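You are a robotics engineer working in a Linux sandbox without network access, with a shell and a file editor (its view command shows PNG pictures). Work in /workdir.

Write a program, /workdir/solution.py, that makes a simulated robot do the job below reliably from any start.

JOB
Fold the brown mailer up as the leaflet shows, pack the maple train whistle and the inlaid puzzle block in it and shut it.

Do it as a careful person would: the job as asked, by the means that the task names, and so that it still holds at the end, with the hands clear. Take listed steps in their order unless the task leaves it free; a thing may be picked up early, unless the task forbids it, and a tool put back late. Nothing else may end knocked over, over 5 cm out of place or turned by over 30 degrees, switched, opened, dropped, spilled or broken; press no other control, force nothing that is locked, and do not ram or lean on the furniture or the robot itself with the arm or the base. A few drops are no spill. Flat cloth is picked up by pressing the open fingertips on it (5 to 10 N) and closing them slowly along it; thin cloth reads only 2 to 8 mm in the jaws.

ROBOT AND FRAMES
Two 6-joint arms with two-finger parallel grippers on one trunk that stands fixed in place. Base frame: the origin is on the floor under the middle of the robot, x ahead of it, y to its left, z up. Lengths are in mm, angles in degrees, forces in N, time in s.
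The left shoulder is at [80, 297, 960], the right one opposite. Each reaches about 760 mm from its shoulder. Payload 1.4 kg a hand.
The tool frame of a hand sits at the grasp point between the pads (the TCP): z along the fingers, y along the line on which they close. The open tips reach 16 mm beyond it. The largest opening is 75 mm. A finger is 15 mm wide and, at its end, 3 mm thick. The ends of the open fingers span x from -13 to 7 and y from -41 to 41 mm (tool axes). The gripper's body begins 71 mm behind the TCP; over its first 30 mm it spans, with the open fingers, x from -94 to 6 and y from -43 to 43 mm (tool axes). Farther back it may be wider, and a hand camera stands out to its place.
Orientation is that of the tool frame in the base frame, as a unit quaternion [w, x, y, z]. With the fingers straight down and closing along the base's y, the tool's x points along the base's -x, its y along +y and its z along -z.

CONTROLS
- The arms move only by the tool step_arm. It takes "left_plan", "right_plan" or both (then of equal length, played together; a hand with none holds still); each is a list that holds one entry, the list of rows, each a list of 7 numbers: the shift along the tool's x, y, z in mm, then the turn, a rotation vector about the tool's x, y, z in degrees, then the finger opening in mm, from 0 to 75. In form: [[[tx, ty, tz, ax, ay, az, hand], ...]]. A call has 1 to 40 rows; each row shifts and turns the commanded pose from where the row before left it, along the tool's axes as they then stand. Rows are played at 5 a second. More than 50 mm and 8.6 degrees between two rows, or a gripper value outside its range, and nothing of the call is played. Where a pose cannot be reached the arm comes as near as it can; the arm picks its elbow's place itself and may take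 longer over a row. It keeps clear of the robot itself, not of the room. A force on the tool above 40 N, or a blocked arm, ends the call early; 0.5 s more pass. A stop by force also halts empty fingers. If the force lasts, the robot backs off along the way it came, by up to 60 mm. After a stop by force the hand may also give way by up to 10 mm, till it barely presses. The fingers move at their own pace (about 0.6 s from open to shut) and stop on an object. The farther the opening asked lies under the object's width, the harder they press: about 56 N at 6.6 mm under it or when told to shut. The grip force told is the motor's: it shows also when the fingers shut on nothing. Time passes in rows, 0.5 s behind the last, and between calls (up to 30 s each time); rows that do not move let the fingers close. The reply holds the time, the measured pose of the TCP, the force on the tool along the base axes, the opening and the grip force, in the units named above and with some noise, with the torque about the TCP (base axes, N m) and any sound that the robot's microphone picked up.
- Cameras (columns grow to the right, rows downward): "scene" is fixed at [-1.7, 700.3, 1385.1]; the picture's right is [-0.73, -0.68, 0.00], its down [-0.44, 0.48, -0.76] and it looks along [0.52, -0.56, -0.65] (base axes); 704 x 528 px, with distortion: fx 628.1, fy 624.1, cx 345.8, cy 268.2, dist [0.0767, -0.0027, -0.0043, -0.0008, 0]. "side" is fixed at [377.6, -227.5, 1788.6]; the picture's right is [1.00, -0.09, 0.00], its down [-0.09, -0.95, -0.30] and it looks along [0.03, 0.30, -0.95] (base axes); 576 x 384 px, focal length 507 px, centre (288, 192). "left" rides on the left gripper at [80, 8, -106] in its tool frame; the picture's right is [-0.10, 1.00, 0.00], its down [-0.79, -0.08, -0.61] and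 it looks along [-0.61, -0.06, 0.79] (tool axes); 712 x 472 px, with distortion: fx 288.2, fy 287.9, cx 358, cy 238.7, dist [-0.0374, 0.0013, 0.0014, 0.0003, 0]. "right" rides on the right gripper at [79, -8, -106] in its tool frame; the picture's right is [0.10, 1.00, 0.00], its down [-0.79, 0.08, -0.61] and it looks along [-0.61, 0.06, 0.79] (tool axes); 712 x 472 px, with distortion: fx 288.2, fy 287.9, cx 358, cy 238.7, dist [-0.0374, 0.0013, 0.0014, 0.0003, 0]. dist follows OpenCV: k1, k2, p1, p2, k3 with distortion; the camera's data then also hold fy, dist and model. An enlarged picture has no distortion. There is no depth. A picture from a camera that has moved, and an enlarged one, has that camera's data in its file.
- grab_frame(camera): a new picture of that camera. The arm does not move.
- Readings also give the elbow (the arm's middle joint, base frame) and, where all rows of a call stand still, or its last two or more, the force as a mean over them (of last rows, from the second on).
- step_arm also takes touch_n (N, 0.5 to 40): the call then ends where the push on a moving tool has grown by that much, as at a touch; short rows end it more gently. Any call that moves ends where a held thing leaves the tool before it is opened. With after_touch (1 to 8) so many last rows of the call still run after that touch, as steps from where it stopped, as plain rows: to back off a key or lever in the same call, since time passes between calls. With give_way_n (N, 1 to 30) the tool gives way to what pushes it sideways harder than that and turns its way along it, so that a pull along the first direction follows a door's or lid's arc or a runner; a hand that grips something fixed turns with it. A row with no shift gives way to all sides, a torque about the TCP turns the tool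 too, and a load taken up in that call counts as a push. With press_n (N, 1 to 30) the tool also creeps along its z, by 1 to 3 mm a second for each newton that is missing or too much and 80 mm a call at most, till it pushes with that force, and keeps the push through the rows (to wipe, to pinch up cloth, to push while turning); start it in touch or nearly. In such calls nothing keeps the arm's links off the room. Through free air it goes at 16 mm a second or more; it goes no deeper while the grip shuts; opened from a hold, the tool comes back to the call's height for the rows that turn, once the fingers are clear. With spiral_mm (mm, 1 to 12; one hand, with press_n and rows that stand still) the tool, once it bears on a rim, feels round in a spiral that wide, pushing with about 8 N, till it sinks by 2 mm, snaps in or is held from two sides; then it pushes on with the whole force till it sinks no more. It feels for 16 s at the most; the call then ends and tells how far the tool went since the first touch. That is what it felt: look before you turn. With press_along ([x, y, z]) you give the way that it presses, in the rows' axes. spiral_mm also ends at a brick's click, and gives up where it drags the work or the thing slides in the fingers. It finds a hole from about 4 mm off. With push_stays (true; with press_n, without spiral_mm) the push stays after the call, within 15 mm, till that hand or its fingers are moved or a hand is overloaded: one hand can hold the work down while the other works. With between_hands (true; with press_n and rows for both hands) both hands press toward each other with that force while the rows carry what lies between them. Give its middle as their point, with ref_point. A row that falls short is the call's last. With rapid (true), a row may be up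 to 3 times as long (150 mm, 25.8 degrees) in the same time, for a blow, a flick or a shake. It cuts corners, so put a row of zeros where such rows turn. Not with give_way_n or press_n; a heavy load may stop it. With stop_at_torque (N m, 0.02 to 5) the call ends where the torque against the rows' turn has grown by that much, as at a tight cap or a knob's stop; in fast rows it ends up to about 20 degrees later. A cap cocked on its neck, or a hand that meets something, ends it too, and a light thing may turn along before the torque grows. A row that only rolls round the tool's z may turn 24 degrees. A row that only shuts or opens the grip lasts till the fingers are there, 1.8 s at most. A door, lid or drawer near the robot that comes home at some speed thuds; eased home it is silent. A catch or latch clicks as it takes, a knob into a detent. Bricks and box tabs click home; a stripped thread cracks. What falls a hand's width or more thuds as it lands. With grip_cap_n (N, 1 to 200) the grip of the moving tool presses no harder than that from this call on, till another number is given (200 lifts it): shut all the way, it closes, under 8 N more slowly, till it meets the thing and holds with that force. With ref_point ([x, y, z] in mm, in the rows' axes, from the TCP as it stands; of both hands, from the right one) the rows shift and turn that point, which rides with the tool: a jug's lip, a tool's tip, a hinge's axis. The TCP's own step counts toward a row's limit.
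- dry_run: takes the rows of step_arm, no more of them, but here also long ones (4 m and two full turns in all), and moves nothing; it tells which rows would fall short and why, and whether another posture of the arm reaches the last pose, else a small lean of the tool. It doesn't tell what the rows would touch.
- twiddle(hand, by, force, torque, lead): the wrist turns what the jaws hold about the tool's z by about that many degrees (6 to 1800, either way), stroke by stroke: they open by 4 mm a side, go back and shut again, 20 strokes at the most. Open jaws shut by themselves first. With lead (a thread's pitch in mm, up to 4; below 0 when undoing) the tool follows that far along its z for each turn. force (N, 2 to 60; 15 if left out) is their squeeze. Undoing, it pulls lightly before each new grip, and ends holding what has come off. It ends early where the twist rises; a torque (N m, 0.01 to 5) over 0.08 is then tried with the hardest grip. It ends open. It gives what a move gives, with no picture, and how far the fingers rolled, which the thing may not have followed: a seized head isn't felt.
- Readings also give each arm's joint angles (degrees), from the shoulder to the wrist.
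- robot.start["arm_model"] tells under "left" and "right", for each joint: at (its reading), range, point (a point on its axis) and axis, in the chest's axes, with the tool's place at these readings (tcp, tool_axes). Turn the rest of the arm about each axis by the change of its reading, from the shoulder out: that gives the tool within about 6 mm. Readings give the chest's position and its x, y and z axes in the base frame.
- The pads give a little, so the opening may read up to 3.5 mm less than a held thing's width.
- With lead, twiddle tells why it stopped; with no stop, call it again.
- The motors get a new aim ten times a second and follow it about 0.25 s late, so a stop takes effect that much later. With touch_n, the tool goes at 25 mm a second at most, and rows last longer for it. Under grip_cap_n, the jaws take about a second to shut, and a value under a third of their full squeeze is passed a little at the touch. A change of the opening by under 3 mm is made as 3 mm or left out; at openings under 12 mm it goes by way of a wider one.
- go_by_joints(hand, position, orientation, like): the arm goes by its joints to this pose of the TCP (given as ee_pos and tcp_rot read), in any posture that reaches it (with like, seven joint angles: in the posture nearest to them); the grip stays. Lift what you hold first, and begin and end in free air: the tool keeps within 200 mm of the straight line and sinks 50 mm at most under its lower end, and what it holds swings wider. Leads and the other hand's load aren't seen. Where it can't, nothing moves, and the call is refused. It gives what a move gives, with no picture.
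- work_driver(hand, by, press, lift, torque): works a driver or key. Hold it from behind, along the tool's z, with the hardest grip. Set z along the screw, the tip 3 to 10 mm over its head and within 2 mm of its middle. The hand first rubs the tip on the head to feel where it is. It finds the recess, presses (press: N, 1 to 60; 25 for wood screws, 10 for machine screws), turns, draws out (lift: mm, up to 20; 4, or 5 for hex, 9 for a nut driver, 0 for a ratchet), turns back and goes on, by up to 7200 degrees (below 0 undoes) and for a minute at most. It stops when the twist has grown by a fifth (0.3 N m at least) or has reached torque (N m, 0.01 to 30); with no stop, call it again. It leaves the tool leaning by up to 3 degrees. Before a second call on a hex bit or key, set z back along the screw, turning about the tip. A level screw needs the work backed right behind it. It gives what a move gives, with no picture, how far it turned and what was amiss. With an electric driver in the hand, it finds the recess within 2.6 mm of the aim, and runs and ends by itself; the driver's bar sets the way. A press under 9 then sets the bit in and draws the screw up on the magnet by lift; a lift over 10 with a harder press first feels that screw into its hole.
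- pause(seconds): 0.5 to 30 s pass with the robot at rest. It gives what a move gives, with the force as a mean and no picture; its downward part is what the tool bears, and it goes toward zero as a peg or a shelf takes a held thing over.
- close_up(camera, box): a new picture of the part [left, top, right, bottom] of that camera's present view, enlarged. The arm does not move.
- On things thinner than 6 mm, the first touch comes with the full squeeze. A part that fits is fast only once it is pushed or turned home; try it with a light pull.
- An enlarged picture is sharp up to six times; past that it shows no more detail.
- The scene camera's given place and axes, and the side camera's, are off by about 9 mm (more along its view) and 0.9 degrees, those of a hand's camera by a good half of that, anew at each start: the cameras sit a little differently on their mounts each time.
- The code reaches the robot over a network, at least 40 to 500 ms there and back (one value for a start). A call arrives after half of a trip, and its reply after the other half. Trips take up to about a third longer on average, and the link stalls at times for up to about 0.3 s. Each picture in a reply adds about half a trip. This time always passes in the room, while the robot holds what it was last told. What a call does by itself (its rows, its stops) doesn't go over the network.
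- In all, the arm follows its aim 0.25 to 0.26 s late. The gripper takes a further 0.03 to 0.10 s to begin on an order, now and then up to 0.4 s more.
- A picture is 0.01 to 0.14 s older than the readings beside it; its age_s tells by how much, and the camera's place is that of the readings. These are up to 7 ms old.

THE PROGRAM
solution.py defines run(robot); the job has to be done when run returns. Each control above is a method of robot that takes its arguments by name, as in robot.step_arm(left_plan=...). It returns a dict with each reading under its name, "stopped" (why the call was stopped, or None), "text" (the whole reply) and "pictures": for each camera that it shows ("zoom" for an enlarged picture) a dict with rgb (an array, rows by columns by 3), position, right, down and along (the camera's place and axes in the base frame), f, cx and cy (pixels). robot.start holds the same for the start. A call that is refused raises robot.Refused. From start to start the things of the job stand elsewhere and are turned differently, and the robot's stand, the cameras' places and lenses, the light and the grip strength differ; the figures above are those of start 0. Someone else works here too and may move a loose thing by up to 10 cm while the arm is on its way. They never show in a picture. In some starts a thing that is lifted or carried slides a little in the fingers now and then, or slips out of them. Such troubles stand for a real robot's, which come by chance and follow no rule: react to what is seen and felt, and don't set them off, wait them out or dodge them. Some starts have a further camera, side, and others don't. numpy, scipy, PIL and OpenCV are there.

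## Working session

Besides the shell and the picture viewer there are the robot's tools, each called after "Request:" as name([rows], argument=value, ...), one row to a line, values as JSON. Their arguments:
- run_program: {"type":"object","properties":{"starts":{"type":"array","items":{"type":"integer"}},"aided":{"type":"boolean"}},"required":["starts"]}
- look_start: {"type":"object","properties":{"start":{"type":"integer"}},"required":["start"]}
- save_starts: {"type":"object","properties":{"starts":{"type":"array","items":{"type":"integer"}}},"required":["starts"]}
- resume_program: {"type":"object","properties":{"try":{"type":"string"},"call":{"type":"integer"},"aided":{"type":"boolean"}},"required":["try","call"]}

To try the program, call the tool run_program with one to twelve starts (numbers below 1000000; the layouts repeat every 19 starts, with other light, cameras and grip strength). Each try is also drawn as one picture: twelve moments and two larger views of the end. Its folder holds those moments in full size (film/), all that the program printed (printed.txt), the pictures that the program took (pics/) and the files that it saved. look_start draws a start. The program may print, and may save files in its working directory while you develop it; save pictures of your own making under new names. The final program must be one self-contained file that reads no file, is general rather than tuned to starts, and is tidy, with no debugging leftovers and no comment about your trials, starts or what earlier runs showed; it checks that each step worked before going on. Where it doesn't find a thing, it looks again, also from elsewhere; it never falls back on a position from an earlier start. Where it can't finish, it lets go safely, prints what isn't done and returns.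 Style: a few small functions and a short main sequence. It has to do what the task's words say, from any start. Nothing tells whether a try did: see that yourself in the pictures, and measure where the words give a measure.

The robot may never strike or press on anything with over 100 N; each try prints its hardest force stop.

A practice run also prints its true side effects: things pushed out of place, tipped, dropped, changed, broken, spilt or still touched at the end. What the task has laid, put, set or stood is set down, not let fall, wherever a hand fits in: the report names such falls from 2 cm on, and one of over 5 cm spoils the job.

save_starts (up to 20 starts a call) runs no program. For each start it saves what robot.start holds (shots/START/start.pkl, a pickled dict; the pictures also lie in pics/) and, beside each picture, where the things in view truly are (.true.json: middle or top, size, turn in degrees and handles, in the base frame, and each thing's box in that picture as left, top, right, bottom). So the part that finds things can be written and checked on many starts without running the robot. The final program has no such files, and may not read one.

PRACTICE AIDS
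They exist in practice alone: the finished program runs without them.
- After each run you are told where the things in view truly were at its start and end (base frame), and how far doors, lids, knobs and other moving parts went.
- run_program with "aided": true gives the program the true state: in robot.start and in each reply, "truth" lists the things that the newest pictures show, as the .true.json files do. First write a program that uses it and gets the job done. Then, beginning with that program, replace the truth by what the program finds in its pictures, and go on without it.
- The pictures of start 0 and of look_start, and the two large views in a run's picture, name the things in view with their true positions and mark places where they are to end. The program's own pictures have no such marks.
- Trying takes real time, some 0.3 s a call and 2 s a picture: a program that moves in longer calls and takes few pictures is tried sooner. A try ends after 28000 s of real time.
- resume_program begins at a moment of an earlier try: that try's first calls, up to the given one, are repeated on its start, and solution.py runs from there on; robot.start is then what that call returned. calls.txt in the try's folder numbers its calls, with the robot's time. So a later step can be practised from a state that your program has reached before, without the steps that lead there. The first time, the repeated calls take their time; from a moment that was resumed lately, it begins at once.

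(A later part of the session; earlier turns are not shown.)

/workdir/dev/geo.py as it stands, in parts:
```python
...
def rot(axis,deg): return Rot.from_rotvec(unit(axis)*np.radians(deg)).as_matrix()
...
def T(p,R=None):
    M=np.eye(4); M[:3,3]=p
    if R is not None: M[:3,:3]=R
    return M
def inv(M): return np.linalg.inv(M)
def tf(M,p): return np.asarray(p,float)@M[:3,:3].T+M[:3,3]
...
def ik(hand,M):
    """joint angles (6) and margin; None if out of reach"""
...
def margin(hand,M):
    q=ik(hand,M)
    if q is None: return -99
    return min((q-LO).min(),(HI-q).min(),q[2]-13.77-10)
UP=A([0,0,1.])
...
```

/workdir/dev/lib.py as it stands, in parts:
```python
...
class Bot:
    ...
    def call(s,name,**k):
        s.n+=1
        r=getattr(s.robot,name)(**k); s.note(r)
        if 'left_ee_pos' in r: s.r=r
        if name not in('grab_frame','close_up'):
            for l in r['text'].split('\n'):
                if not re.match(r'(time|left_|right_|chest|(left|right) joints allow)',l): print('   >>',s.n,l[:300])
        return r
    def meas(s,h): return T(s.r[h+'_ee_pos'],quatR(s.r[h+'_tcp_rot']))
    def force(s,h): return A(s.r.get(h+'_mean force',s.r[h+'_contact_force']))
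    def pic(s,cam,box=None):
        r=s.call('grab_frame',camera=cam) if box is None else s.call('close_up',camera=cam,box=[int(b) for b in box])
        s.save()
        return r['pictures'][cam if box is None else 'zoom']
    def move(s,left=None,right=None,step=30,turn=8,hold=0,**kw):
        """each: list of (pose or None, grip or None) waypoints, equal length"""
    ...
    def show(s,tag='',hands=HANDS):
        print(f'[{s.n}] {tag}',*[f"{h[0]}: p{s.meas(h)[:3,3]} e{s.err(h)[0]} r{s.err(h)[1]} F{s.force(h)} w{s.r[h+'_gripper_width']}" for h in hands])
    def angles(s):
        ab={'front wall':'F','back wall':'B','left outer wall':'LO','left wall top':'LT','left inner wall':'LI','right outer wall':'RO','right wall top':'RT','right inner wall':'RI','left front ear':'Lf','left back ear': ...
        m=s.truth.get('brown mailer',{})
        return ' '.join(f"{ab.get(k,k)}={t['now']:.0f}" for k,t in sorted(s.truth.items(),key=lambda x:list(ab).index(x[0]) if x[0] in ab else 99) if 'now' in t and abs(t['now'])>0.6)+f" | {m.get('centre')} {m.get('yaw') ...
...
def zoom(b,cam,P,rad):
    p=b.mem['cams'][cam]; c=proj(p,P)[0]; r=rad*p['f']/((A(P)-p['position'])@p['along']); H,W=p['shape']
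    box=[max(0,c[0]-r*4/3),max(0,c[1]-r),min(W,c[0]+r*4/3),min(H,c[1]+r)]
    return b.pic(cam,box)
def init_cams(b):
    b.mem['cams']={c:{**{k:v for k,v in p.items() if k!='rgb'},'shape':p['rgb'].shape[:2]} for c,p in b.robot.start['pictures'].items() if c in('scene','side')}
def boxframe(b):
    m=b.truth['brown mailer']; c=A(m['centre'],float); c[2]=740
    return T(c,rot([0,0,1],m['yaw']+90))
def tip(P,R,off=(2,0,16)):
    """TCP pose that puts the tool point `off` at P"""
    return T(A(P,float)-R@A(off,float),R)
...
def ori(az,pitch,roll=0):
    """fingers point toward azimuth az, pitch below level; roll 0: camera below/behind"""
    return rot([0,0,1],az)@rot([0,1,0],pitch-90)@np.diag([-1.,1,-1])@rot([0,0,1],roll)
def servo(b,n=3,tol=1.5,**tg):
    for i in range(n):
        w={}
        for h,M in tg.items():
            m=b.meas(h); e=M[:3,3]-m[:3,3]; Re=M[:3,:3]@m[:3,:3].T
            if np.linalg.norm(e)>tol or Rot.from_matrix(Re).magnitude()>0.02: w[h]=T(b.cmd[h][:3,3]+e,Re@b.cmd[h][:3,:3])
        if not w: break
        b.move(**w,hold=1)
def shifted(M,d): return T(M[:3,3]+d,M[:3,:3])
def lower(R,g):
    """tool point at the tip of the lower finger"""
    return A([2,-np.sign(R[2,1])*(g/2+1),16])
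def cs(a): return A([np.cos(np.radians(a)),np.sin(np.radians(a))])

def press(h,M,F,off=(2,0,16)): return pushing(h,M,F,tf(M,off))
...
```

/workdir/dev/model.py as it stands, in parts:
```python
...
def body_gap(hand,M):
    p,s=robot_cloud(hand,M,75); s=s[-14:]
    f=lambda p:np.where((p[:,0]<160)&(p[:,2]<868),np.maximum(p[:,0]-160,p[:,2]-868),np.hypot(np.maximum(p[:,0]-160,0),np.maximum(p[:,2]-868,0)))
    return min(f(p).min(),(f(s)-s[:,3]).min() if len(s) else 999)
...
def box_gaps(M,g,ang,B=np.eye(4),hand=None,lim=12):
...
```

View /workdir/my/m.png

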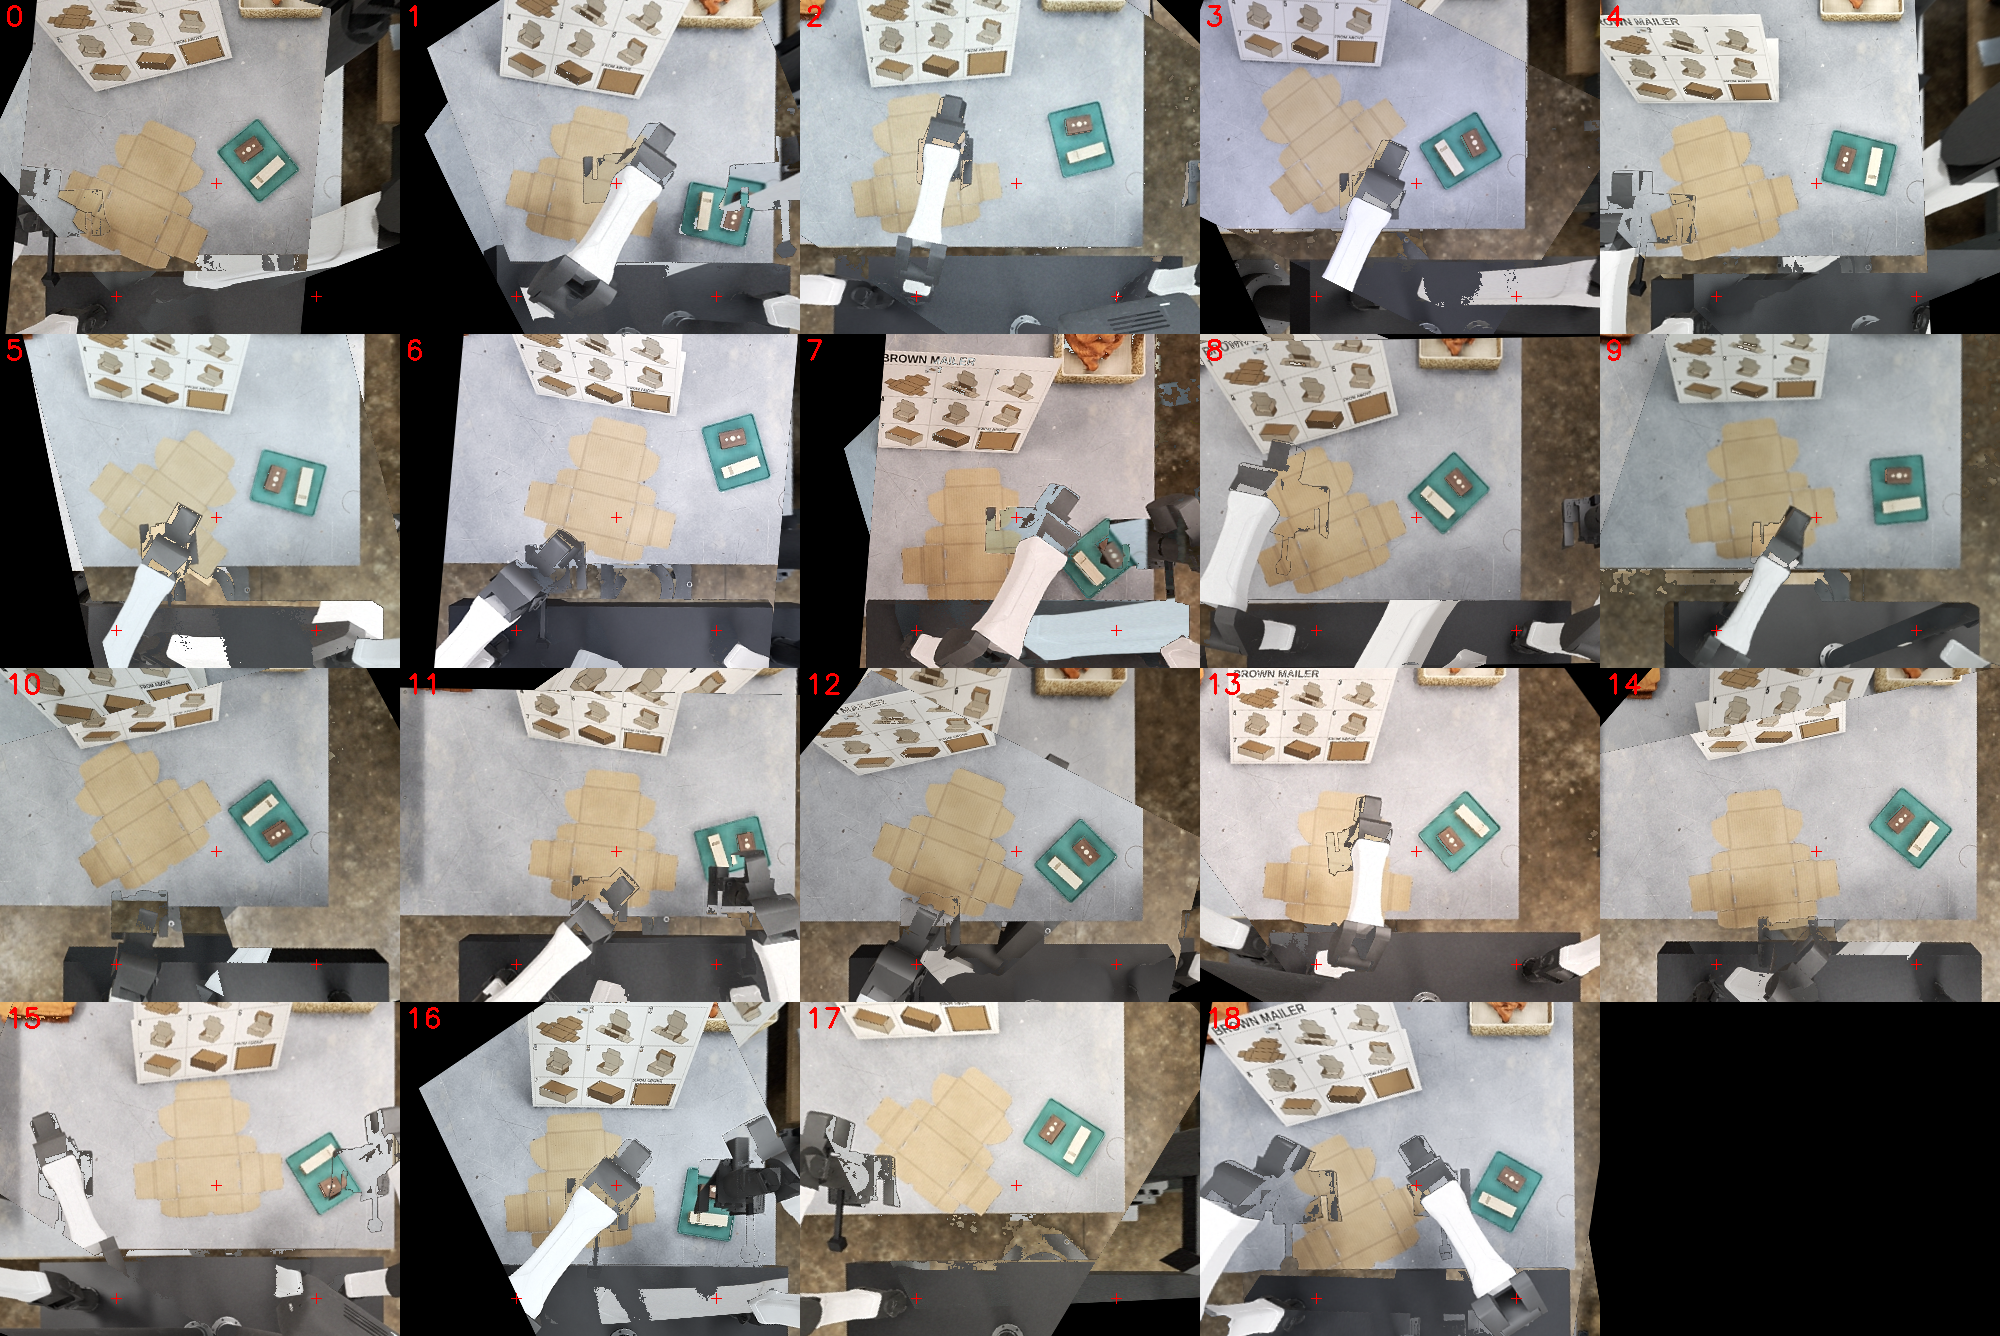

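```bash
cd /workdir/dev; cat > t1.py <<'E'
from lib import *
for bp in ((418,30,4),(380,150,0),(350,250,0)):
  B=T([bp[0],bp[1],740],rot(UP,bp[2])); print(bp)
  for az,p,r in ((-90,28,-90),(-90,28,90),(-80,30,-90),(-80,30,90)):
    R=ori(az,p,r); M=B@tip([95,160,0],R,lower(R,75)); print(' scoop',az,p,r,'camdir',R[:,0].round(1),ik('left',M),round(margin('left',M)),box_gaps(M,75,{},B))
  for az,p,r in ((60,35,90),(60,35,-90),(45,40,90),(45,40,-90),(75,35,90),(75,35,-90)):
    R=ori(az,p,r); M=B@tip([-25,-55,4],R); 
    ok=[a for a in range(90,180,5) if min([v[0] if isinstance(v,tuple) else v for k,v in box_gaps(M,0,{'B':a},B,'right').items() if k in('B','lid','tuck','RW','Rb','lid/arm','tuck/arm','RW/arm')]+[99])<3]
    print(' hold',az,p,r,'camdir',R[:,0].round(1),ik('right',M),round(margin('right',M)),ok[:1],round(body_gap('right',M)))
E
python3 t1.py
```

```text
(418, 30, 4)
 scoop -90 28 -90 camdir [-1. -0. -0.] [-5.  67.6 66.5 47.9 28.  -2.2] 26 {'Lb': (9.2, 'f+', [-4, 38, 16]), 'table': (-1.1, 'f+')}
 scoop -90 28 90 camdir [ 1.  0. -0.] [ -5.3  51.4 101.8  29.3  28.  177.3] -59 {'LI': (6.2, 'f-', [-38, -48, -21]), 'Lb': (9.2, 'f-', [-2, -38, 16]), 'table': (-1.1, 'f-')}
 scoop -80 30 -90 camdir [-1.  -0.2 -0. ] [-5.3 58.  86.2 21.1 31.1 17. ] 29 {'Lb': (8.2, 'f+', [8, 38, 16]), 'table': (-1.1, 'f+')}
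 scoop -80 30 90 camdir [ 1.   0.2 -0. ] [  -3.1   44.7  116.6    0.5   31.7 -158.9] -41 {'LI': (6.6, 'f-', [-32, -45, -15]), 'Lb': (8.2, 'f-', [-4, -38, 16]), 'table': (-1.1, 'f-')}
 hold 60 35 90 camdir [-0.9  0.5 -0. ] [ 20.8  46.4 131.2 -43.8  55.9  61.7] 44 [115] 92
 hold 60 35 -90 camdir [ 0.9 -0.5 -0. ] [  34.7   45.   145.2  -61.5   66.4 -107.8] 10 [140] 40
 hold 45 40 90 camdir [-0.7  0.7 -0. ] [ 26.2  42.1 137.8 -47.6  72.7  74.9] 37 [120] 83
 hold 45 40 -90 camdir [ 0.7 -0.7 -0. ] [ 43.3  41.4 143.7 -54.9  85.6 -93.7] 24 [140] 33
 hold 75 35 90 camdir [-1.   0.3 -0. ] [ 18.5  48.5 118.8 -22.4  44.5  44.6] 43 [90] 114
 hold 75 35 -90 camdir [ 1.  -0.3 -0. ] [  27.2   43.3  139.9  -44.8   50.  -126. ] -8 [135] 80
(380, 150, 0)
 scoop -90 28 -90 camdir [-1. -0. -0.] [-18.3  82.4  38.   90.3  33.1 -35.2] -2 {'Lb': (9.2, 'f+', [-4, 38, 16]), 'table': (-1.1, 'f+')}
 scoop -90 28 90 camdir [ 1.  0. -0.] [-22.5  61.7  83.1  70.9  35.3 138.6] -21 {'LI': (6.2, 'f-', [-38, -48, -21]), 'Lb': (9.2, 'f-', [-4, -38, 16]), 'table': (-1.1, 'f-')}
 scoop -80 30 -90 camdir [-1.  -0.2 -0. ] [-19.5  67.6  65.9  62.5  31.3 -18.5] 26 {'Lb': (8.2, 'f+', [8, 38, 16]), 'table': (-1.1, 'f+')}
 scoop -80 30 90 camdir [ 1.   0.2 -0. ] [-21.8  52.2  99.6  47.7  32.  157.2] -39 {'LI': (6.6, 'f-', [-32, -45, -15]), 'Lb': (8.2, 'f-', [-4, -38, 16]), 'table': (-1.1, 'f-')}
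 hold 60 35 90 camdir [-0.9  0.5 -0. ] [ 43.   49.2 127.  -49.9  76.1  80.1] 38 [115] 46
 hold 60 35 -90 camdir [ 0.9 -0.5 -0. ] [ 58.   48.4 131.  -54.4  88.3 -91.2] 27 [140] 3
 hold 45 40 90 camdir [-0.7  0.7 -0. ] [ 49.1  45.2 128.8 -43.9  93.1  92.6] 25 [120] 40
 hold 45 40 -90 camdir [ 0.7 -0.7 -0. ] [ 63.5  46.5 123.8 -38.8 104.1 -77.8] 40 [140] 11
 hold 75 35 90 camdir [-1.   0.3 -0. ] [ 38.5  50.8 118.7 -38.4  60.8  67. ] 50 [90] 65
 hold 75 35 -90 camdir [ 1.  -0.3 -0. ] [  51.1   47.7  131.5  -51.8   70.6 -104.3] 14 [135] 29
(350, 250, 0)
 scoop -90 28 -90 camdir [-1. -0. -0.] None -99 {'Lb': (9.2, 'f+', [-4, 38, 16]), 'table': (-1.1, 'f+')}
 scoop -90 28 90 camdir [ 1.  0. -0.] [-36.7  70.3  67.2  90.8  45.  122.2] -4 {'LI': (6.2, 'f-', [-38, -48, -21]), 'Lb': (9.2, 'f-', [-4, -38, 16]), 'table': (-1.1, 'f-')}
 scoop -80 30 -90 camdir [-1.  -0.2 -0. ] [-32.1  80.1  41.8  91.1  36.6 -39. ] -3 {'Lb': (8.2, 'f+', [8, 38, 16]), 'table': (-1.1, 'f+')}
 scoop -80 30 90 camdir [ 1.   0.2 -0. ] [-37.1  61.   83.7  73.5  39.5 134.4] -16 {'LI': (6.6, 'f-', [-32, -45, -15]), 'Lb': (8.2, 'f-', [-4, -38, 16]), 'table': (-1.1, 'f-')}
 hold 60 35 90 camdir [-0.9  0.5 -0. ] [ 56.1  54.3 111.6 -40.9  86.8  87.8] 30 [115] 16
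 hold 60 35 -90 camdir [ 0.9 -0.5 -0. ] [ 68.8  54.7 110.4 -39.8  97.2 -84.9] 33 [140] -11
 hold 45 40 90 camdir [-0.7  0.7 -0. ] [ 61.3  51.4 110.7 -30.9 102.4 100.7] 17 [120] 10
 hold 45 40 -90 camdir [ 0.7 -0.7 -0. ] [ 72.7  55.6  99.5 -21.7 110.8 -71.4] 47 [140] -4
 hold 75 35 90 camdir [-1.   0.3 -0. ] [ 51.4  56.3 105.  -33.9  70.8  75.9] 42 [90] 35
 hold 75 35 -90 camdir [ 1.  -0.3 -0. ] [ 63.4  53.5 113.6 -41.5  80.5 -96.7] 21 [135] 8
```

```bash
cd /workdir; cat > solution.py <<'E'
import sys; sys.path.insert(0,'/workdir/dev')
from lib import *
def run(robot):
    b=Bot(robot); init_cams(b); B=boxframe(b)
    Rh=ori(55,38,-90); Mh=B@tip([-25,-55,5],Rh)
    Rs=ori(-85,30,-90); lo=lower(Rs,75); S=lambda y,z,x=95:B@tip([x,y,z],Rs,lo)
    b.move(right=(shifted(Mh,[0,-40,130]),0),left=(S(175,120),75))
    b.move(right=shifted(Mh,[0,0,25]),left=S(165,25),hold=2); b.show('hover')
    servo(b,right=shifted(Mh,[0,0,25]),left=S(165,25)); b.show('servo')
    b.move(right=press('right',Mh,[0,0,-14]),left=press('left',S(165,1),[0,0,-3],lo),step=8,hold=2); b.show('down'); print(b.angles())
    for y in (145,130,110,90,70):
        b.move(left=press('left',S(y,1),[0,0,-2],lo),step=5,hold=1); b.show(f'y{y}',['left']); print(b.angles())
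        if y in(130,70): b.pic('left')
    zoom(b,'side',tf(B,[60,60,20]),200)
    for a in (10,25,40):
        c=cs(a); b.move(left=S(65,2+42*c[1],59+42*c[0]),step=5,hold=1); b.show(f'a{a}',['left']); print(b.angles())
    b.pic('left');zoom(b,'side',tf(B,[60,60,20]),200)
    b.move(left=S(190,50),step=10,hold=1); print(b.angles()); zoom(b,'scene',tf(B,[60,60,20]),200)
E
```

```text
(no output)
```

Request:
run_program(starts=[15], aided=true)

```text
start 15: the program ran to its end; ended at 33 s after 20 calls; force stops 0; side effects: toy mailer is still touched; picture: runs/015_start15/film.png
truly, at the start (base frame, mm): brown mailer middle [418.0, 30.0, 741.0], turned -86.0 degrees; maple train whistle middle [463.0, -294.0, 752.0], turned 124.0 degrees; brown mailer inside top [422.0, 31.0, 743.0], turned -86.0 degrees; inlaid puzzle block middle [389.0, -339.0, 752.0], turned 117.0 degrees; order tray middle [425.0, -318.0, 746.0], turned 121.0 degrees; brown mailer right inner wall middle [431.0, -162.0, 741.0], turned to 0.0 degrees (shut 90.0, open 0.0); brown mailer right front ear middle [339.0, -96.0, 741.0], turned to -0.0 degrees (shut 90.0, open 0.0); brown mailer right wall top middle [429.0, -130.0, 741.0], turned to 0.0 degrees (shut 90.0, open 0.0); brown mailer left inner wall middle [405.0, 223.0, 741.0], turned to 0.0 degrees (shut 90.0, open 0.0); brown mailer right outer wall middle [427.0, -97.0, 741.0], turned to -0.0 degrees (shut 90.0, open 0.0); brown mailer left wall top middle [407.0, 191.0, 741.0], turned to 0.0 degrees (shut 90.0, open 0.0); brown mailer left front ear middle [323.0, 145.0, 741.0], turned to -0.0 degrees (shut 90.0, open 0.0); brown mailer left outer wall middle [409.0, 158.0, 741.0], turned to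 -0.0 degrees (shut 90.0, open 0.0); brown mailer right back ear middle [513.0, -84.0, 741.0], turned to 0.0 degrees (shut 90.0, open 0.0); brown mailer front wall middle [330.0, 24.0, 741.0], turned to 0.0 degrees (shut 90.0, open 0.0); brown mailer left back ear middle [497.0, 157.0, 741.0], turned to 0.0 degrees (shut 90.0, open 0.0)
truly, at the end (base frame, mm): brown mailer middle [442.0, 11.0, 741.0], turned -103.0 degrees; maple train whistle middle [459.0, -302.0, 752.0], turned 125.0 degrees; brown mailer inside top [446.0, 10.0, 743.0], turned -103.0 degrees; inlaid puzzle block middle [386.0, -348.0, 752.0], turned 118.0 degrees; brown mailer right outer wall middle [412.0, -114.0, 741.0], turned to 0.0 degrees (shut 90.0, open 0.0); brown mailer right front ear middle [329.0, -87.0, 742.0], turned to 0.1 degrees (shut 90.0, open 0.0); brown mailer front wall middle [356.0, 31.0, 742.0], turned to 0.1 degrees (shut 90.0, open 0.0); brown mailer left inner wall middle [486.0, 199.0, 742.0], turned to -0.0 degrees (shut 90.0, open 0.0); brown mailer right wall top middle [405.0, -146.0, 742.0], turned to -0.0 degrees (shut 90.0, open 0.0); brown mailer left wall top middle [479.0, 167.0, 742.0], turned to 0.4 degrees (shut 90.0, open 0.0); brown mailer left outer wall middle [471.0, 135.0, 742.0], turned to 0.0 degrees (shut 90.0, open 0.0); brown mailer right inner wall middle [397.0, -177.0, 742.0], turned to 0.0 degrees (shut 90.0, open 0.0); brown mailer right back ear middle [499.0, -127.0, 742.0], turned to 0.1 degrees (shut 90.0, open 0.0); brown mailer back wall middle [528.0, -10.0, 742.0], turned to -0.0 degrees (shut 90.0, open 0.0); brown mailer left back ear middle [554.0, 109.0, 742.0], turned to 1.2 degrees (shut 90.0, open 0.0); brown mailer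 left front ear middle [385.0, 149.0, 742.0], turned to 0.0 degrees (shut 90.0, open 0.0)
truly, parts that move: brown mailer right inner wall turns from 90 (shut) to 0 (open) degrees: 0 at the start, 0 to 0 on the way, 0 at the end; brown mailer right front ear turns from 90 (shut) to 0 (open) degrees: -0 at the start, -0 to 0.1 on the way, 0.1 at the end; brown mailer right wall top turns from 90 (shut) to 0 (open) degrees: 0 at the start, -0.1 to 0 on the way, -0 at the end; brown mailer left inner wall turns from 90 (shut) to 0 (open) degrees: 0 at the start, 0 to 0 on the way, -0 at the end; brown mailer right outer wall turns from 90 (shut) to 0 (open) degrees: -0 at the start, -0 to 0.1 on the way, 0 at the end; brown mailer left wall top turns from 90 (shut) to 0 (open) degrees: 0 at the start, 0 to 0.4 on the way, 0.4 at the end; brown mailer left front ear turns from 90 (shut) to 0 (open) degrees: -0 at the start, -0 to -0 on the way, 0 at the end; brown mailer left outer wall turns from 90 (shut) to 0 (open) degrees: -0 at the start, -0 to 0.4 on the way, 0 at the end
[2] hover l: p[506.9 199.2 812.3] e[2.8 3.  6. ] r[ 0.7 -0.7  0. ] F[-0.2  0.5  1.4] w75.0 r: p[385.8 -37.5 781.4] e[-2.9 -1.1  1.5] r[0.1 0.1 0.2] F[-0.6 -1.1  2.2] w0.0
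[4] servo l: p[503.5 196.  806. ] e[2.2 2.8 5.6] r[ 0.6 -0.7  0.2] F[-0.3  0.4  0.3] w75.0 r: p[390.  -36.1 779.3] e[-0.5  0.6  2.5] r[0.3 0.  0.2] F[-1.1 -1.1  1.6] w0.0
[5] down l: p[502.1 197.7 782.8] e[ 1.5 -1.3 13.6] r[-1.1 -0.5 -0. ] F[-0.4  0.5  3.9] w74.8 r: p[380.4 -43.5 749. ] e[54.6 43.8 68.7] r[ 10.9 -16.3   1.4] F[-5.  -3.6 16.7] w0.0
 | [418.0, 30.0, 741.0] -86.0 t0
[6] y145 l: p[506.5 189.9 782.3] e[ 3.4 11.8  8.9] r[-0.7  0.3  1.6] F[1.9 3.5 1.9] w75.0
 | [418.0, 31.0, 741.0] -86.0 t0
[7] y130 l: p[510.4 170.5 781.9] e[6.3 7.3 8.6] r[-0.3 -1.   0.9] F[2.7 3.2 2.9] w75.0
 | [425.0, 27.0, 741.0] -90.0 t0
[9] y110 l: p[519.4 161.8 781.1] e[14.  18.5  7.9] r[ 0.  -2.7  1.8] F[3.5 6.7 3.4] w75.0
 | [430.0, 24.0, 741.0] -93.0 t0
[10] y90 l: p[524.9 149.5 780.4] e[18.2 26.1  7.4] r[ 1.1 -3.   3.2] F[ 1.9 10.2  3.4] w75.0
 | [435.0, 19.0, 741.0] -97.0 t0
[11] y70 l: p[537.8 134.7 779.3] e[29.9 31.1  6.6] r[ 2.5 -6.3  3.9] F[3.3 8.3 3. ] w75.0
Lb=1 | [440.0, 13.0, 741.0] -102.0 t0
[14] a10 l: p[516.5  94.4 789.6] e[ 0.1 -2.4 -1. ] r[ 1.  -1.5 -0.5] F[-1.3  0.8 -0.4] w75.0
Lb=1 | [442.0, 11.0, 741.0] -103.0 t0
[15] a25 l: p[510.6  95.5 791.4] e[-2.5 -1.1 -9.7] r[0.8 0.2 0. ] F[ 2.9  0.3 -2.5] w75.0
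Lb=1 | [442.0, 11.0, 741.0] -103.0 t0
[16] a40 l: p[505.5  95.7 801.8] e[-1.7 -0.5 -8.5] r[0.7 0.3 0.1] F[ 2.9  0.2 -1.5] w75.0
Lb=1 | [442.0, 11.0, 741.0] -103.0 t0
Lb=1 | [442.0, 11.0, 741.0] -103.0 t0
```

```bash
cd /workdir; python3 dev/mont.py -c 3 -w 600
```

```text
/workdir/runs/015_start15 6
```

View /workdir/my/m.png

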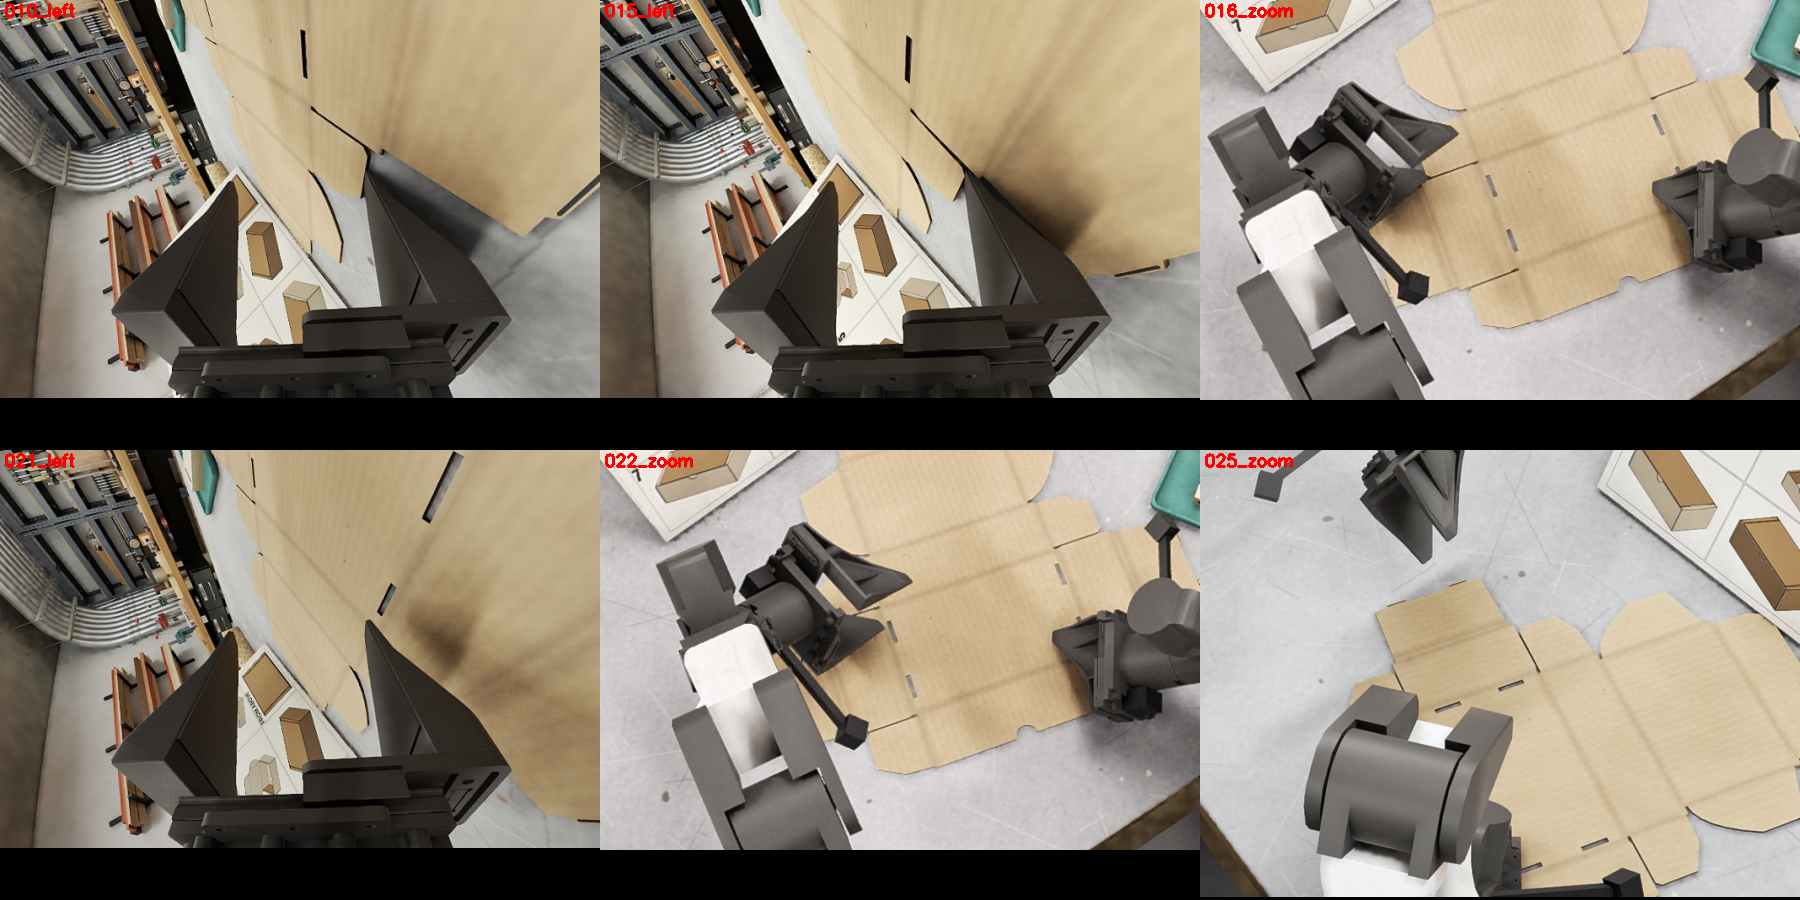

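```bash
cd /workdir; for r in 009 010 011; do echo == $r; cat runs/${r}_*/solution.py | head -40; cut -c1-200 runs/${r}_*/printed.txt | head -40; done
```

```text
== 009
import sys; sys.path.insert(0,'/workdir/dev')
from lib import *
def run(robot):
    b=Bot(robot,('008_start11',21)); 
    b.move(left=shifted(b.cmd['left'],[0,30,60]))
    for pitch in (70,55,40,25):
        B=boxframe(b); Ro=ori(-90,pitch,-90); off=lower(Ro,40)
        P=lambda y,z: B@tip([0,y,z],Ro,off)
        def st(tag): print(b.n,tag,tf(inv(B)@b.meas('left'),off),b.force('left'),b.angles())
        b.move(left=[(P(240,50),40),P(232,10)],hold=1)
        b.move(left=P(232,-6),hold=2); st(f'{pitch} down')
        b.move(left=P(205,-6),hold=2,step=5); st('in')
        b.pic('left',[170,100,550,350])
        b.move(left=P(195,-4),hold=2,step=5); st('in')
        for z in (4,10,20):
            b.move(left=P(195,z),hold=2,step=3); st(z)
        b.pic('left',[170,100,550,350])
        b.move(left=[P(250,25)],hold=2); st('out')
24 70 down [  3.5 231.9  -1. ] [-0.7  0.5  3.3]  | [356.0, 51.0, 741.0] -96.0 t0
25 in [  4.6 225.2  -1. ] [2.9 5.3 4.8]  | [356.0, 51.0, 741.0] -96.0 t0
27 in [  5.5 219.3  -0.6] [2.4 6.4 4.7]  | [356.0, 51.0, 741.0] -96.0 t0
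28 4 [  4.7 219.    0.1] [ 3.2  5.9 -0.9]  | [356.0, 51.0, 741.0] -96.0 t0
29 10 [  4.5 219.2   4.4] [ 3.   5.8 -1.8] LO=2 | [356.0, 51.0, 741.0] -96.0 t0
30 20 [  4.4 218.3  13.4] [ 1.9  5.4 -1.3] LO=3 LT=3 LI=3 | [356.0, 51.0, 741.0] -96.0 t0
32 out [ -0.6 251.9  27.3] [-2.5 -0.3  0.6] LT=1 LI=1 | [356.0, 51.0, 741.0] -96.0 t0
34 55 down [  2.3 235.8  -1.1] [-0.2  1.2  3.2] LT=1 LI=1 | [356.0, 51.0, 741.0] -96.0 t0
35 in [  7.  220.4  -1. ] [2.1 5.9 4.7] LT=1 LI=1 | [356.0, 51.0, 741.0] -96.0 t0
37 in [  7.3 219.6  -1.1] [2.4 8.5 6.3] LT=1 LI=1 | [356.0, 52.0, 741.0] -96.0 t0
38 4 [  6.8 219.4  -0.3] [3.4 7.2 1.6] LT=1 LI=1 | [357.0, 52.0, 741.0] -96.0 t0
39 10 [  6.8 219.3   1.1] [ 3.5  6.4 -1.9] LT=1 LI=1 | [357.0, 52.0, 741.0] -96.0 t0
40 20 [  6.7 218.5  10.5] [ 3.   6.8 -1.5] LO=3 LT=3 LI=2 | [357.0, 52.0, 741.0] -96.0 t0
42 out [ -2.3 253.6  23.8] [-2.6 -0.9  1.1] LT=1 LI=1 | [357.0, 52.0, 741.0] -96.0 t0
44 40 down [ -1.9 235.3  -1.5] [-2.5  0.8  3.7] LT=1 LI=1 | [357.0, 52.0, 741.0] -96.0 t0
45 in [  3.8 217.8  -1.2] [2.5 6.2 3.7] LO=1 LT=1 LI=1 | [357.0, 52.0, 741.0] -96.0 t0
47 in [  4.  214.5  -0.9] [2.4 9.  3.8] LO=2 LT=1 LI=1 | [357.0, 52.0, 741.0] -96.0 t0
48 4 [  4.2 214.4  -0.2] [2.8 7.8 0.6] LO=2 LT=1 LI=1 | [357.0, 52.0, 741.0] -96.0 t0
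49 10 [  4.1 214.4   0.2] [ 2.4  6.6 -1.6] LO=2 LT=1 LI=1 | [357.0, 52.0, 741.0] -96.0 t0
50 20 [  3.8 213.7   9.8] [ 2.5  5.8 -1.2] LO=4 LT=4 LI=3 | [357.0, 52.0, 741.0] -96.0 t0
52 out [ -0.1 251.1  26.3] [-1.7 -1.1  0.7] LT=1 LI=1 | [357.0, 52.0, 741.0] -96.0 t0
54 25 down [ -1.7 234.1  -1.3] [-3.2 -0.5  2.2] LT=1 LI=1 | [357.0, 52.0, 741.0] -96.0 t0
55 in [  1.4 219.1  -1.6] [2.5 8.5 3.1] LT=1 LI=1 | [357.0, 52.0, 741.0] -96.0 t0
57 in [  1.7 217.9  -1.2] [ 2.5 12.3  3.5] LT=1 LI=1 | [357.0, 52.0, 741.0] -96.0 t0
58 4 [  2.  218.1  -0.8] [ 2.5 11.5  1.1] LT=1 LI=1 | [357.0, 52.0, 741.0] -96.0 t0
59 10 [  2.2 218.   -0.4] [ 2.8 10.7 -0.9] LT=1 LI=1 | [357.0, 51.0, 741.0] -96.0 t0
60 20 [  2.2 218.    5.2] [ 2.4  8.6 -1.5] LO=1 LT=2 LI=2 | [357.0, 51.0, 741.0] -96.0 t0
62 out [  0.9 251.9  26.6] [-2.6 -1.4  1.4] LO=1 LT=1 LI=1 | [357.0, 51.0, 741.0] -96.0 t0
== 010
import sys; sys.path.insert(0,'/workdir/dev')
from lib import *
def run(robot):
    b=Bot(robot,('009_start11',50)); 
    B=boxframe(b); Ro=ori(-90,40,-90); off=lower(Ro,40)
    P=lambda y,z: B@tip([0,y,z],Ro,off)
    def st(tag): print(b.n,tag,tf(inv(B)@b.meas('left'),off),b.force('left'),b.angles().split('|')[0])
    b.move(left=P(190,40),hold=2,step=5); st('a')
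    b.move(left=P(175,60),hold=2,step=5); st('b')
    b.move(left=P(160,75),hold=2,step=5); st('c')
    b.pic('left')
    b.move(left=[P(200,50),P(240,30)],hold=2,step=10); st('out')
    b.call('pause',seconds=10); st('10s')
    b.pic('left')
    Ro=ori(-90,30,-90); off=A([2,0,16])
    b.move(left=(P(240,8),0),hold=2)
    b.move(left=P(150,10),hold=2,step=10); st('under')
    b.pic('left')
    for a in (30,60,90,110):
        b.move(left=P(92+40*np.cos(np.radians(a)),40*np.sin(np.radians(a))),hold=2,step=8); st(a)
        b.move(left=P(160,12),hold=2,step=10); st('out')
    b.call('pause',seconds=10); st('10s')
    b.pic('left')
51 a [  4.  208.4  29.2] [ 3.   5.9 -0.8] LO=8 LT=9 LI=9 
52 b [  3.6 191.8  51.1] [ 2.8  5.2 -0.7] LO=18 LT=14 LI=11 
53 c [  0.5 169.5  66.1] [ 2.4  2.9 -1. ] LO=36 LT=11 LI=8 
55 out [  1.4 239.1  32.8] [-2.6 -1.9  1. ] LO=15 LT=3 LI=1 
56 10s [  1.5 239.3  32.7] [-1.8 -1.3  0.7] LO=15 LT=3 LI=1 
59 under [ -3.  153.9   3.7] [ 2.6  2.  -2. ] LO=26 LT=5 LI=3 
61 30 [ -2.  134.7  16.2] [ 1.5  4.9 -0.3] LO=33 LT=10 LI=7 
62 out [  1.5 161.2  14. ] [-2.4 -1.5  1.3] LO=26 LT=6 LI=4 
63 60 [  0.1 123.2  28.5] [ 2.6  6.1 -1.1] LO=51 LI=-2 
64 out [  0.8 159.8  15.1] [-2.5 -1.7  1.1] LO=29 LT=4 LI=2 
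65 90 [-2.2 99.6 30.6] [ 2.1  3.7 -2.2] LO=86 
66 out [  0.9 159.3  14.2] [-2.  -2.   1.4] LO=41 
67 110 [ 0.9 84.6 32. ] [ 2.5  2.9 -1.3] LO=111 
68 out [  1.4 158.6  14. ] [-1.5 -1.4  1.2] LO=55 
69 10s [  1.6 158.8  13.8] [-1.5 -1.   1. ] LO=55 
== 011
import sys; sys.path.insert(0,'/workdir/dev')
from lib import *
def run(robot):
    b=Bot(robot,('010_start11',64)); 
    B=boxframe(b); Ro=ori(-90,30,-90); off=A([2,0,16])
    P=lambda y,z,Ro=Ro: B@tip([0,y,z],Ro,off)
    def st(tag): print(b.n,tag,tf(inv(B)@b.meas('left'),off),b.force('left'),b.angles().split('|')[0])
    b.move(left=P(220,12),hold=2,step=10); st('out')
    def arc(a): return P(92+42*np.cos(np.radians(a)),42*np.sin(np.radians(a))+4)
    for a,t in ((90,0),(90,30),(90,0),(90,0),(110,0),(130,0)):
        b.move(left=[P(150,10)]+[arc(x) for x in range(30,a+1,20)],hold=2,step=10); st(a)
        if t: b.call('pause',seconds=t); st('held')
        b.move(left=[P(130,25),P(210,12)],hold=4,step=10); st('out')
    b.call('pause',seconds=30); st('30s')
    b.pic('left')
    b.move(left=[P(150,10),arc(50),arc(70),arc(90),P(60,45,ori(-90,45,-90)),P(45,30,ori(-90,60,-90))],hold=2,step=10); st('far')
    b.pic('left')
    b.move(left=[P(45,15,ori(-90,70,-90))],hold=2,step=10); st('far')
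    b.pic('left')
    b.move(left=[P(80,50,ori(-90,50,-90)),P(130,35),P(210,12)],hold=4,step=10); st('out')
    b.pic('left')
65 out [  2.2 219.9  15.1] [-1.9 -1.5  1.3] LO=22 LT=3 LI=1 
66 90 [ -0.6 101.   37.4] [ 2.5  3.1 -2.3] LO=85 LT=2 
67 out [  1.6 209.3  15.8] [-1.5 -1.1  1.2] LO=41 LT=2 
68 90 [-1.7 99.2 37.1] [ 2.8  3.4 -2.2] LO=88 LT=2 
69 held [-1.9 98.3 38.2] [ 1.8  2.6 -1.3] LO=90 LT=2 
70 out [  2.5 209.2  15.5] [-2.  -1.5  1.4] LO=50 LT=2 
71 90 [-0.7 98.3 37.7] [ 2.6  2.8 -2.1] LO=90 LT=2 
72 out [  1.3 210.3  14.5] [-2.3 -1.7  1.4] LO=50 LT=2 
73 90 [-0.9 99.3 37.4] [ 2.6  2.7 -1.5] LO=88 LT=2 
74 out [  2.3 210.7  15.1] [-2.  -1.6  1.4] LO=50 LT=2 
75 110 [-0.1 85.3 35.3] [ 2.3  2.7 -1.3] LO=109 LT=2 
76 out [  1.6 211.3  15.7] [-2.1 -1.3  1. ] LO=56 LT=2 
77 130 [ 0.1 74.  31.7] [ 0.8  3.2 -0. ] LO=126 LI=-1 
78 out [  1.3 210.6  14.3] [-2.  -1.4  1.8] LO=64 LI=-1 
79 30s [  1.4 211.2  13.9] [-1.5 -1.2  1. ] LO=64 LI=-1 
81 far [ 1.8 59.3 30.9] [0.9 6.2 5. ] LO=141 LT=1 LI=1 
83 far [ 2.  58.4 29.8] [ 0.6  7.4 12.6] LO=142 LT=1 LI=1 
85 out [  1.7 210.6  13.7] [-2.1 -1.9  1.4] LO=134 LT=2 LI=2 
```

```bash
cd /workdir; python3 dev/mont.py 011 -c 2 -w 600; python3 - <<'E'
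import cv2,numpy as np
a=cv2.imread('/workdir/my/m.png'); b=cv2.imread('/workdir/runs/011_start11/film.png'); print(b.shape)
b=b[b.shape[0]//2:]; b=cv2.resize(b,None,fx=a.shape[1]/b.shape[1],fy=a.shape[1]/b.shape[1]); cv2.imwrite('/workdir/my/m.png',np.vstack([a,b]))
E
```

```text
/workdir/runs/011_start11 4
(1000, 1280, 3)
```

View /workdir/my/m.png

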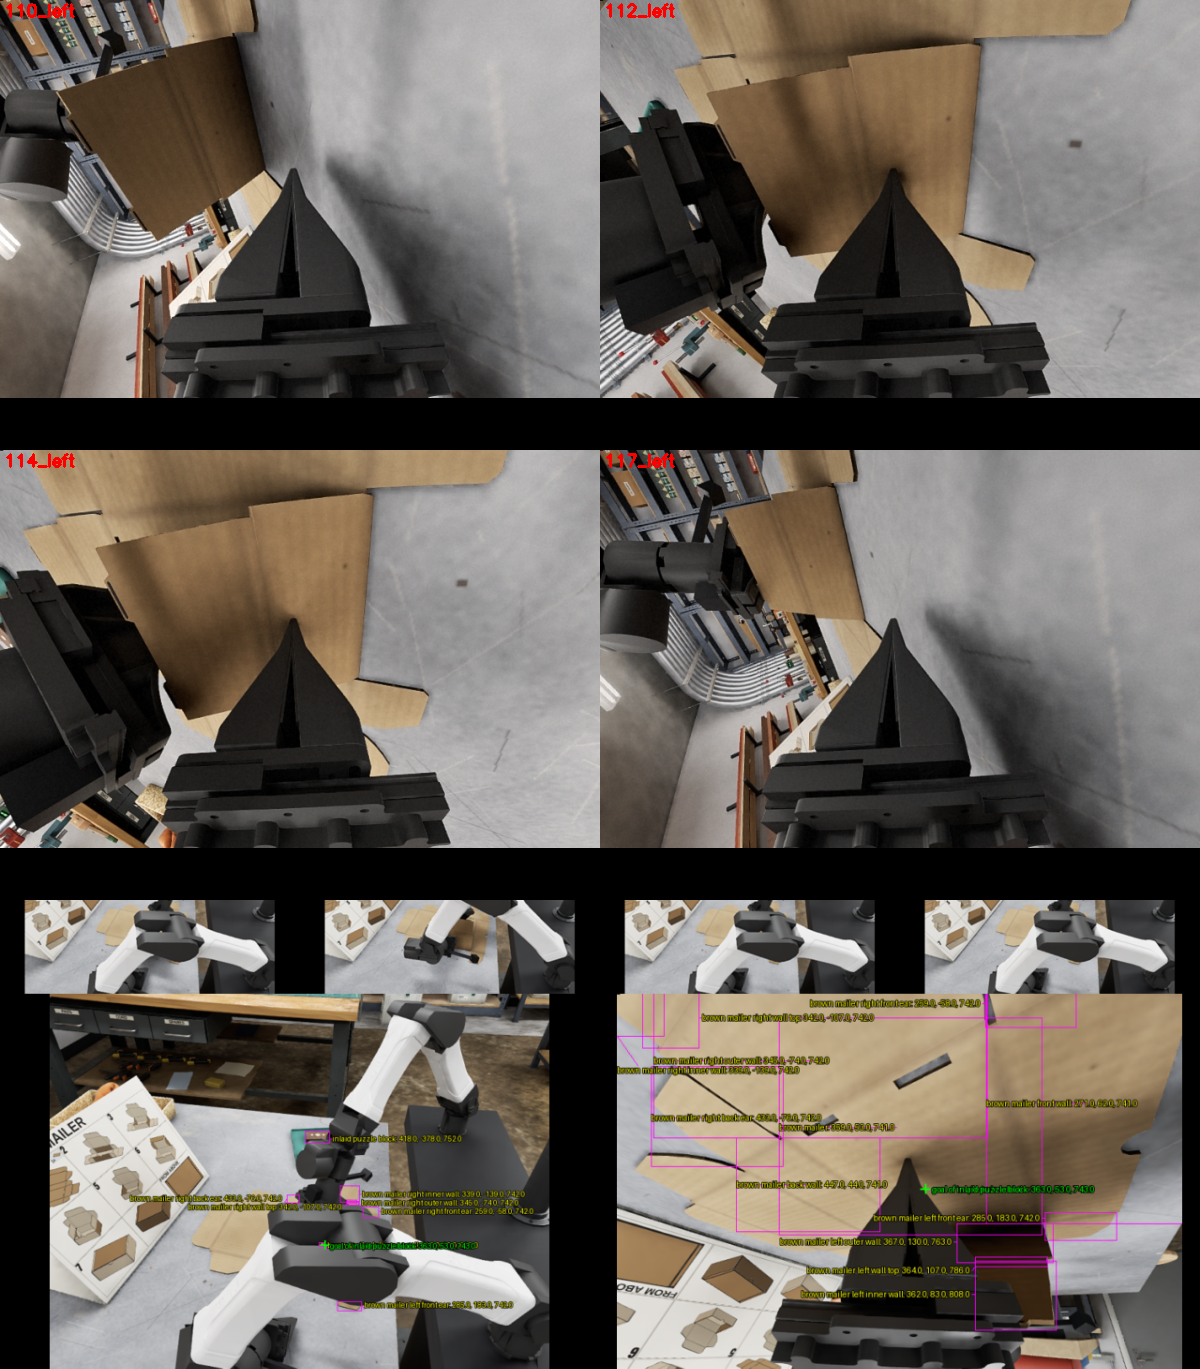

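```bash
cd /workdir
cat > solution.py <<'E'
import sys; sys.path.insert(0,'/workdir/dev')
from lib import *
import time
def run(robot):
    b=Bot(robot); init_cams(b); B=boxframe(b)
    Mh=B@tip([35,-60,4],ori(80,55,0),(8,0,16))
    Rs=ori(-90,65,0); off=(8,0,16); S=lambda x,z,y=55:B@tip([x,y,z],Rs,off)
    def st(tag): print(b.n,tag,tf(inv(B)@b.meas('left'),off),b.force('left'),b.angles())
    b.move(right=(shifted(Mh,[0,-20,100]),50),left=(S(-130,100),0))
    b.move(right=shifted(Mh,[0,0,15]),left=S(-130,15),hold=2); b.show('hover')
    b.move(right=press('right',Mh,[0,0,-14],off),left=press('left',S(-130,0),[0,0,-3],off),step=8,hold=2); b.show('down'); st('down')
    print(tf(inv(B)@b.meas('right'),off),ik('right',b.cmd['right'])-ik('right',b.meas('right')),ik('right',b.cmd['right'])-ik('right',Mh))
    b.move(left=press('left',S(-121,0),[7,0,-2],off),step=5,hold=1); st('in')
    arc=lambda a,r:(-59-r*cs(a)[0],1.5+r*cs(a)[1])
    for a in (10,25,40,55,70):
        c=cs(a); x,z=arc(a,59); b.move(left=press('left',S(x-2,z),[6*c[0]+3*c[1],0,-6*c[1]+3*c[0]],off),step=5,hold=1); st(a)
    b.pic('left')
    b.move(left=S(-135,50),hold=2); st('out')
    b.move(left=[S(-135,12),S(-110,15)],hold=1,step=10); st('low')
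    def fold(amax):
        for a in list(range(50,amax,20))+[amax]:
            x,z=arc(a,45); b.move(left=S(x,z),step=6,hold=1); st(a)
    fold(160)
    b.pic('left')
    for t in (30,30,60,120,None):
        b.move(left=[S(*arc(a,45)) for a in (130,100,70,40)],hold=2,step=10); st('out')
        if t is None: break
        b.move(left=[S(*arc(a,45)) for a in (70,100,130,160)],hold=2,step=10); st('in')
        t0=time.time()
        for i in range(t//30): b.call('pause',seconds=30)
        st(f'held {t} {time.time()-t0:.0f}')
E
```

```text
(no output)
```

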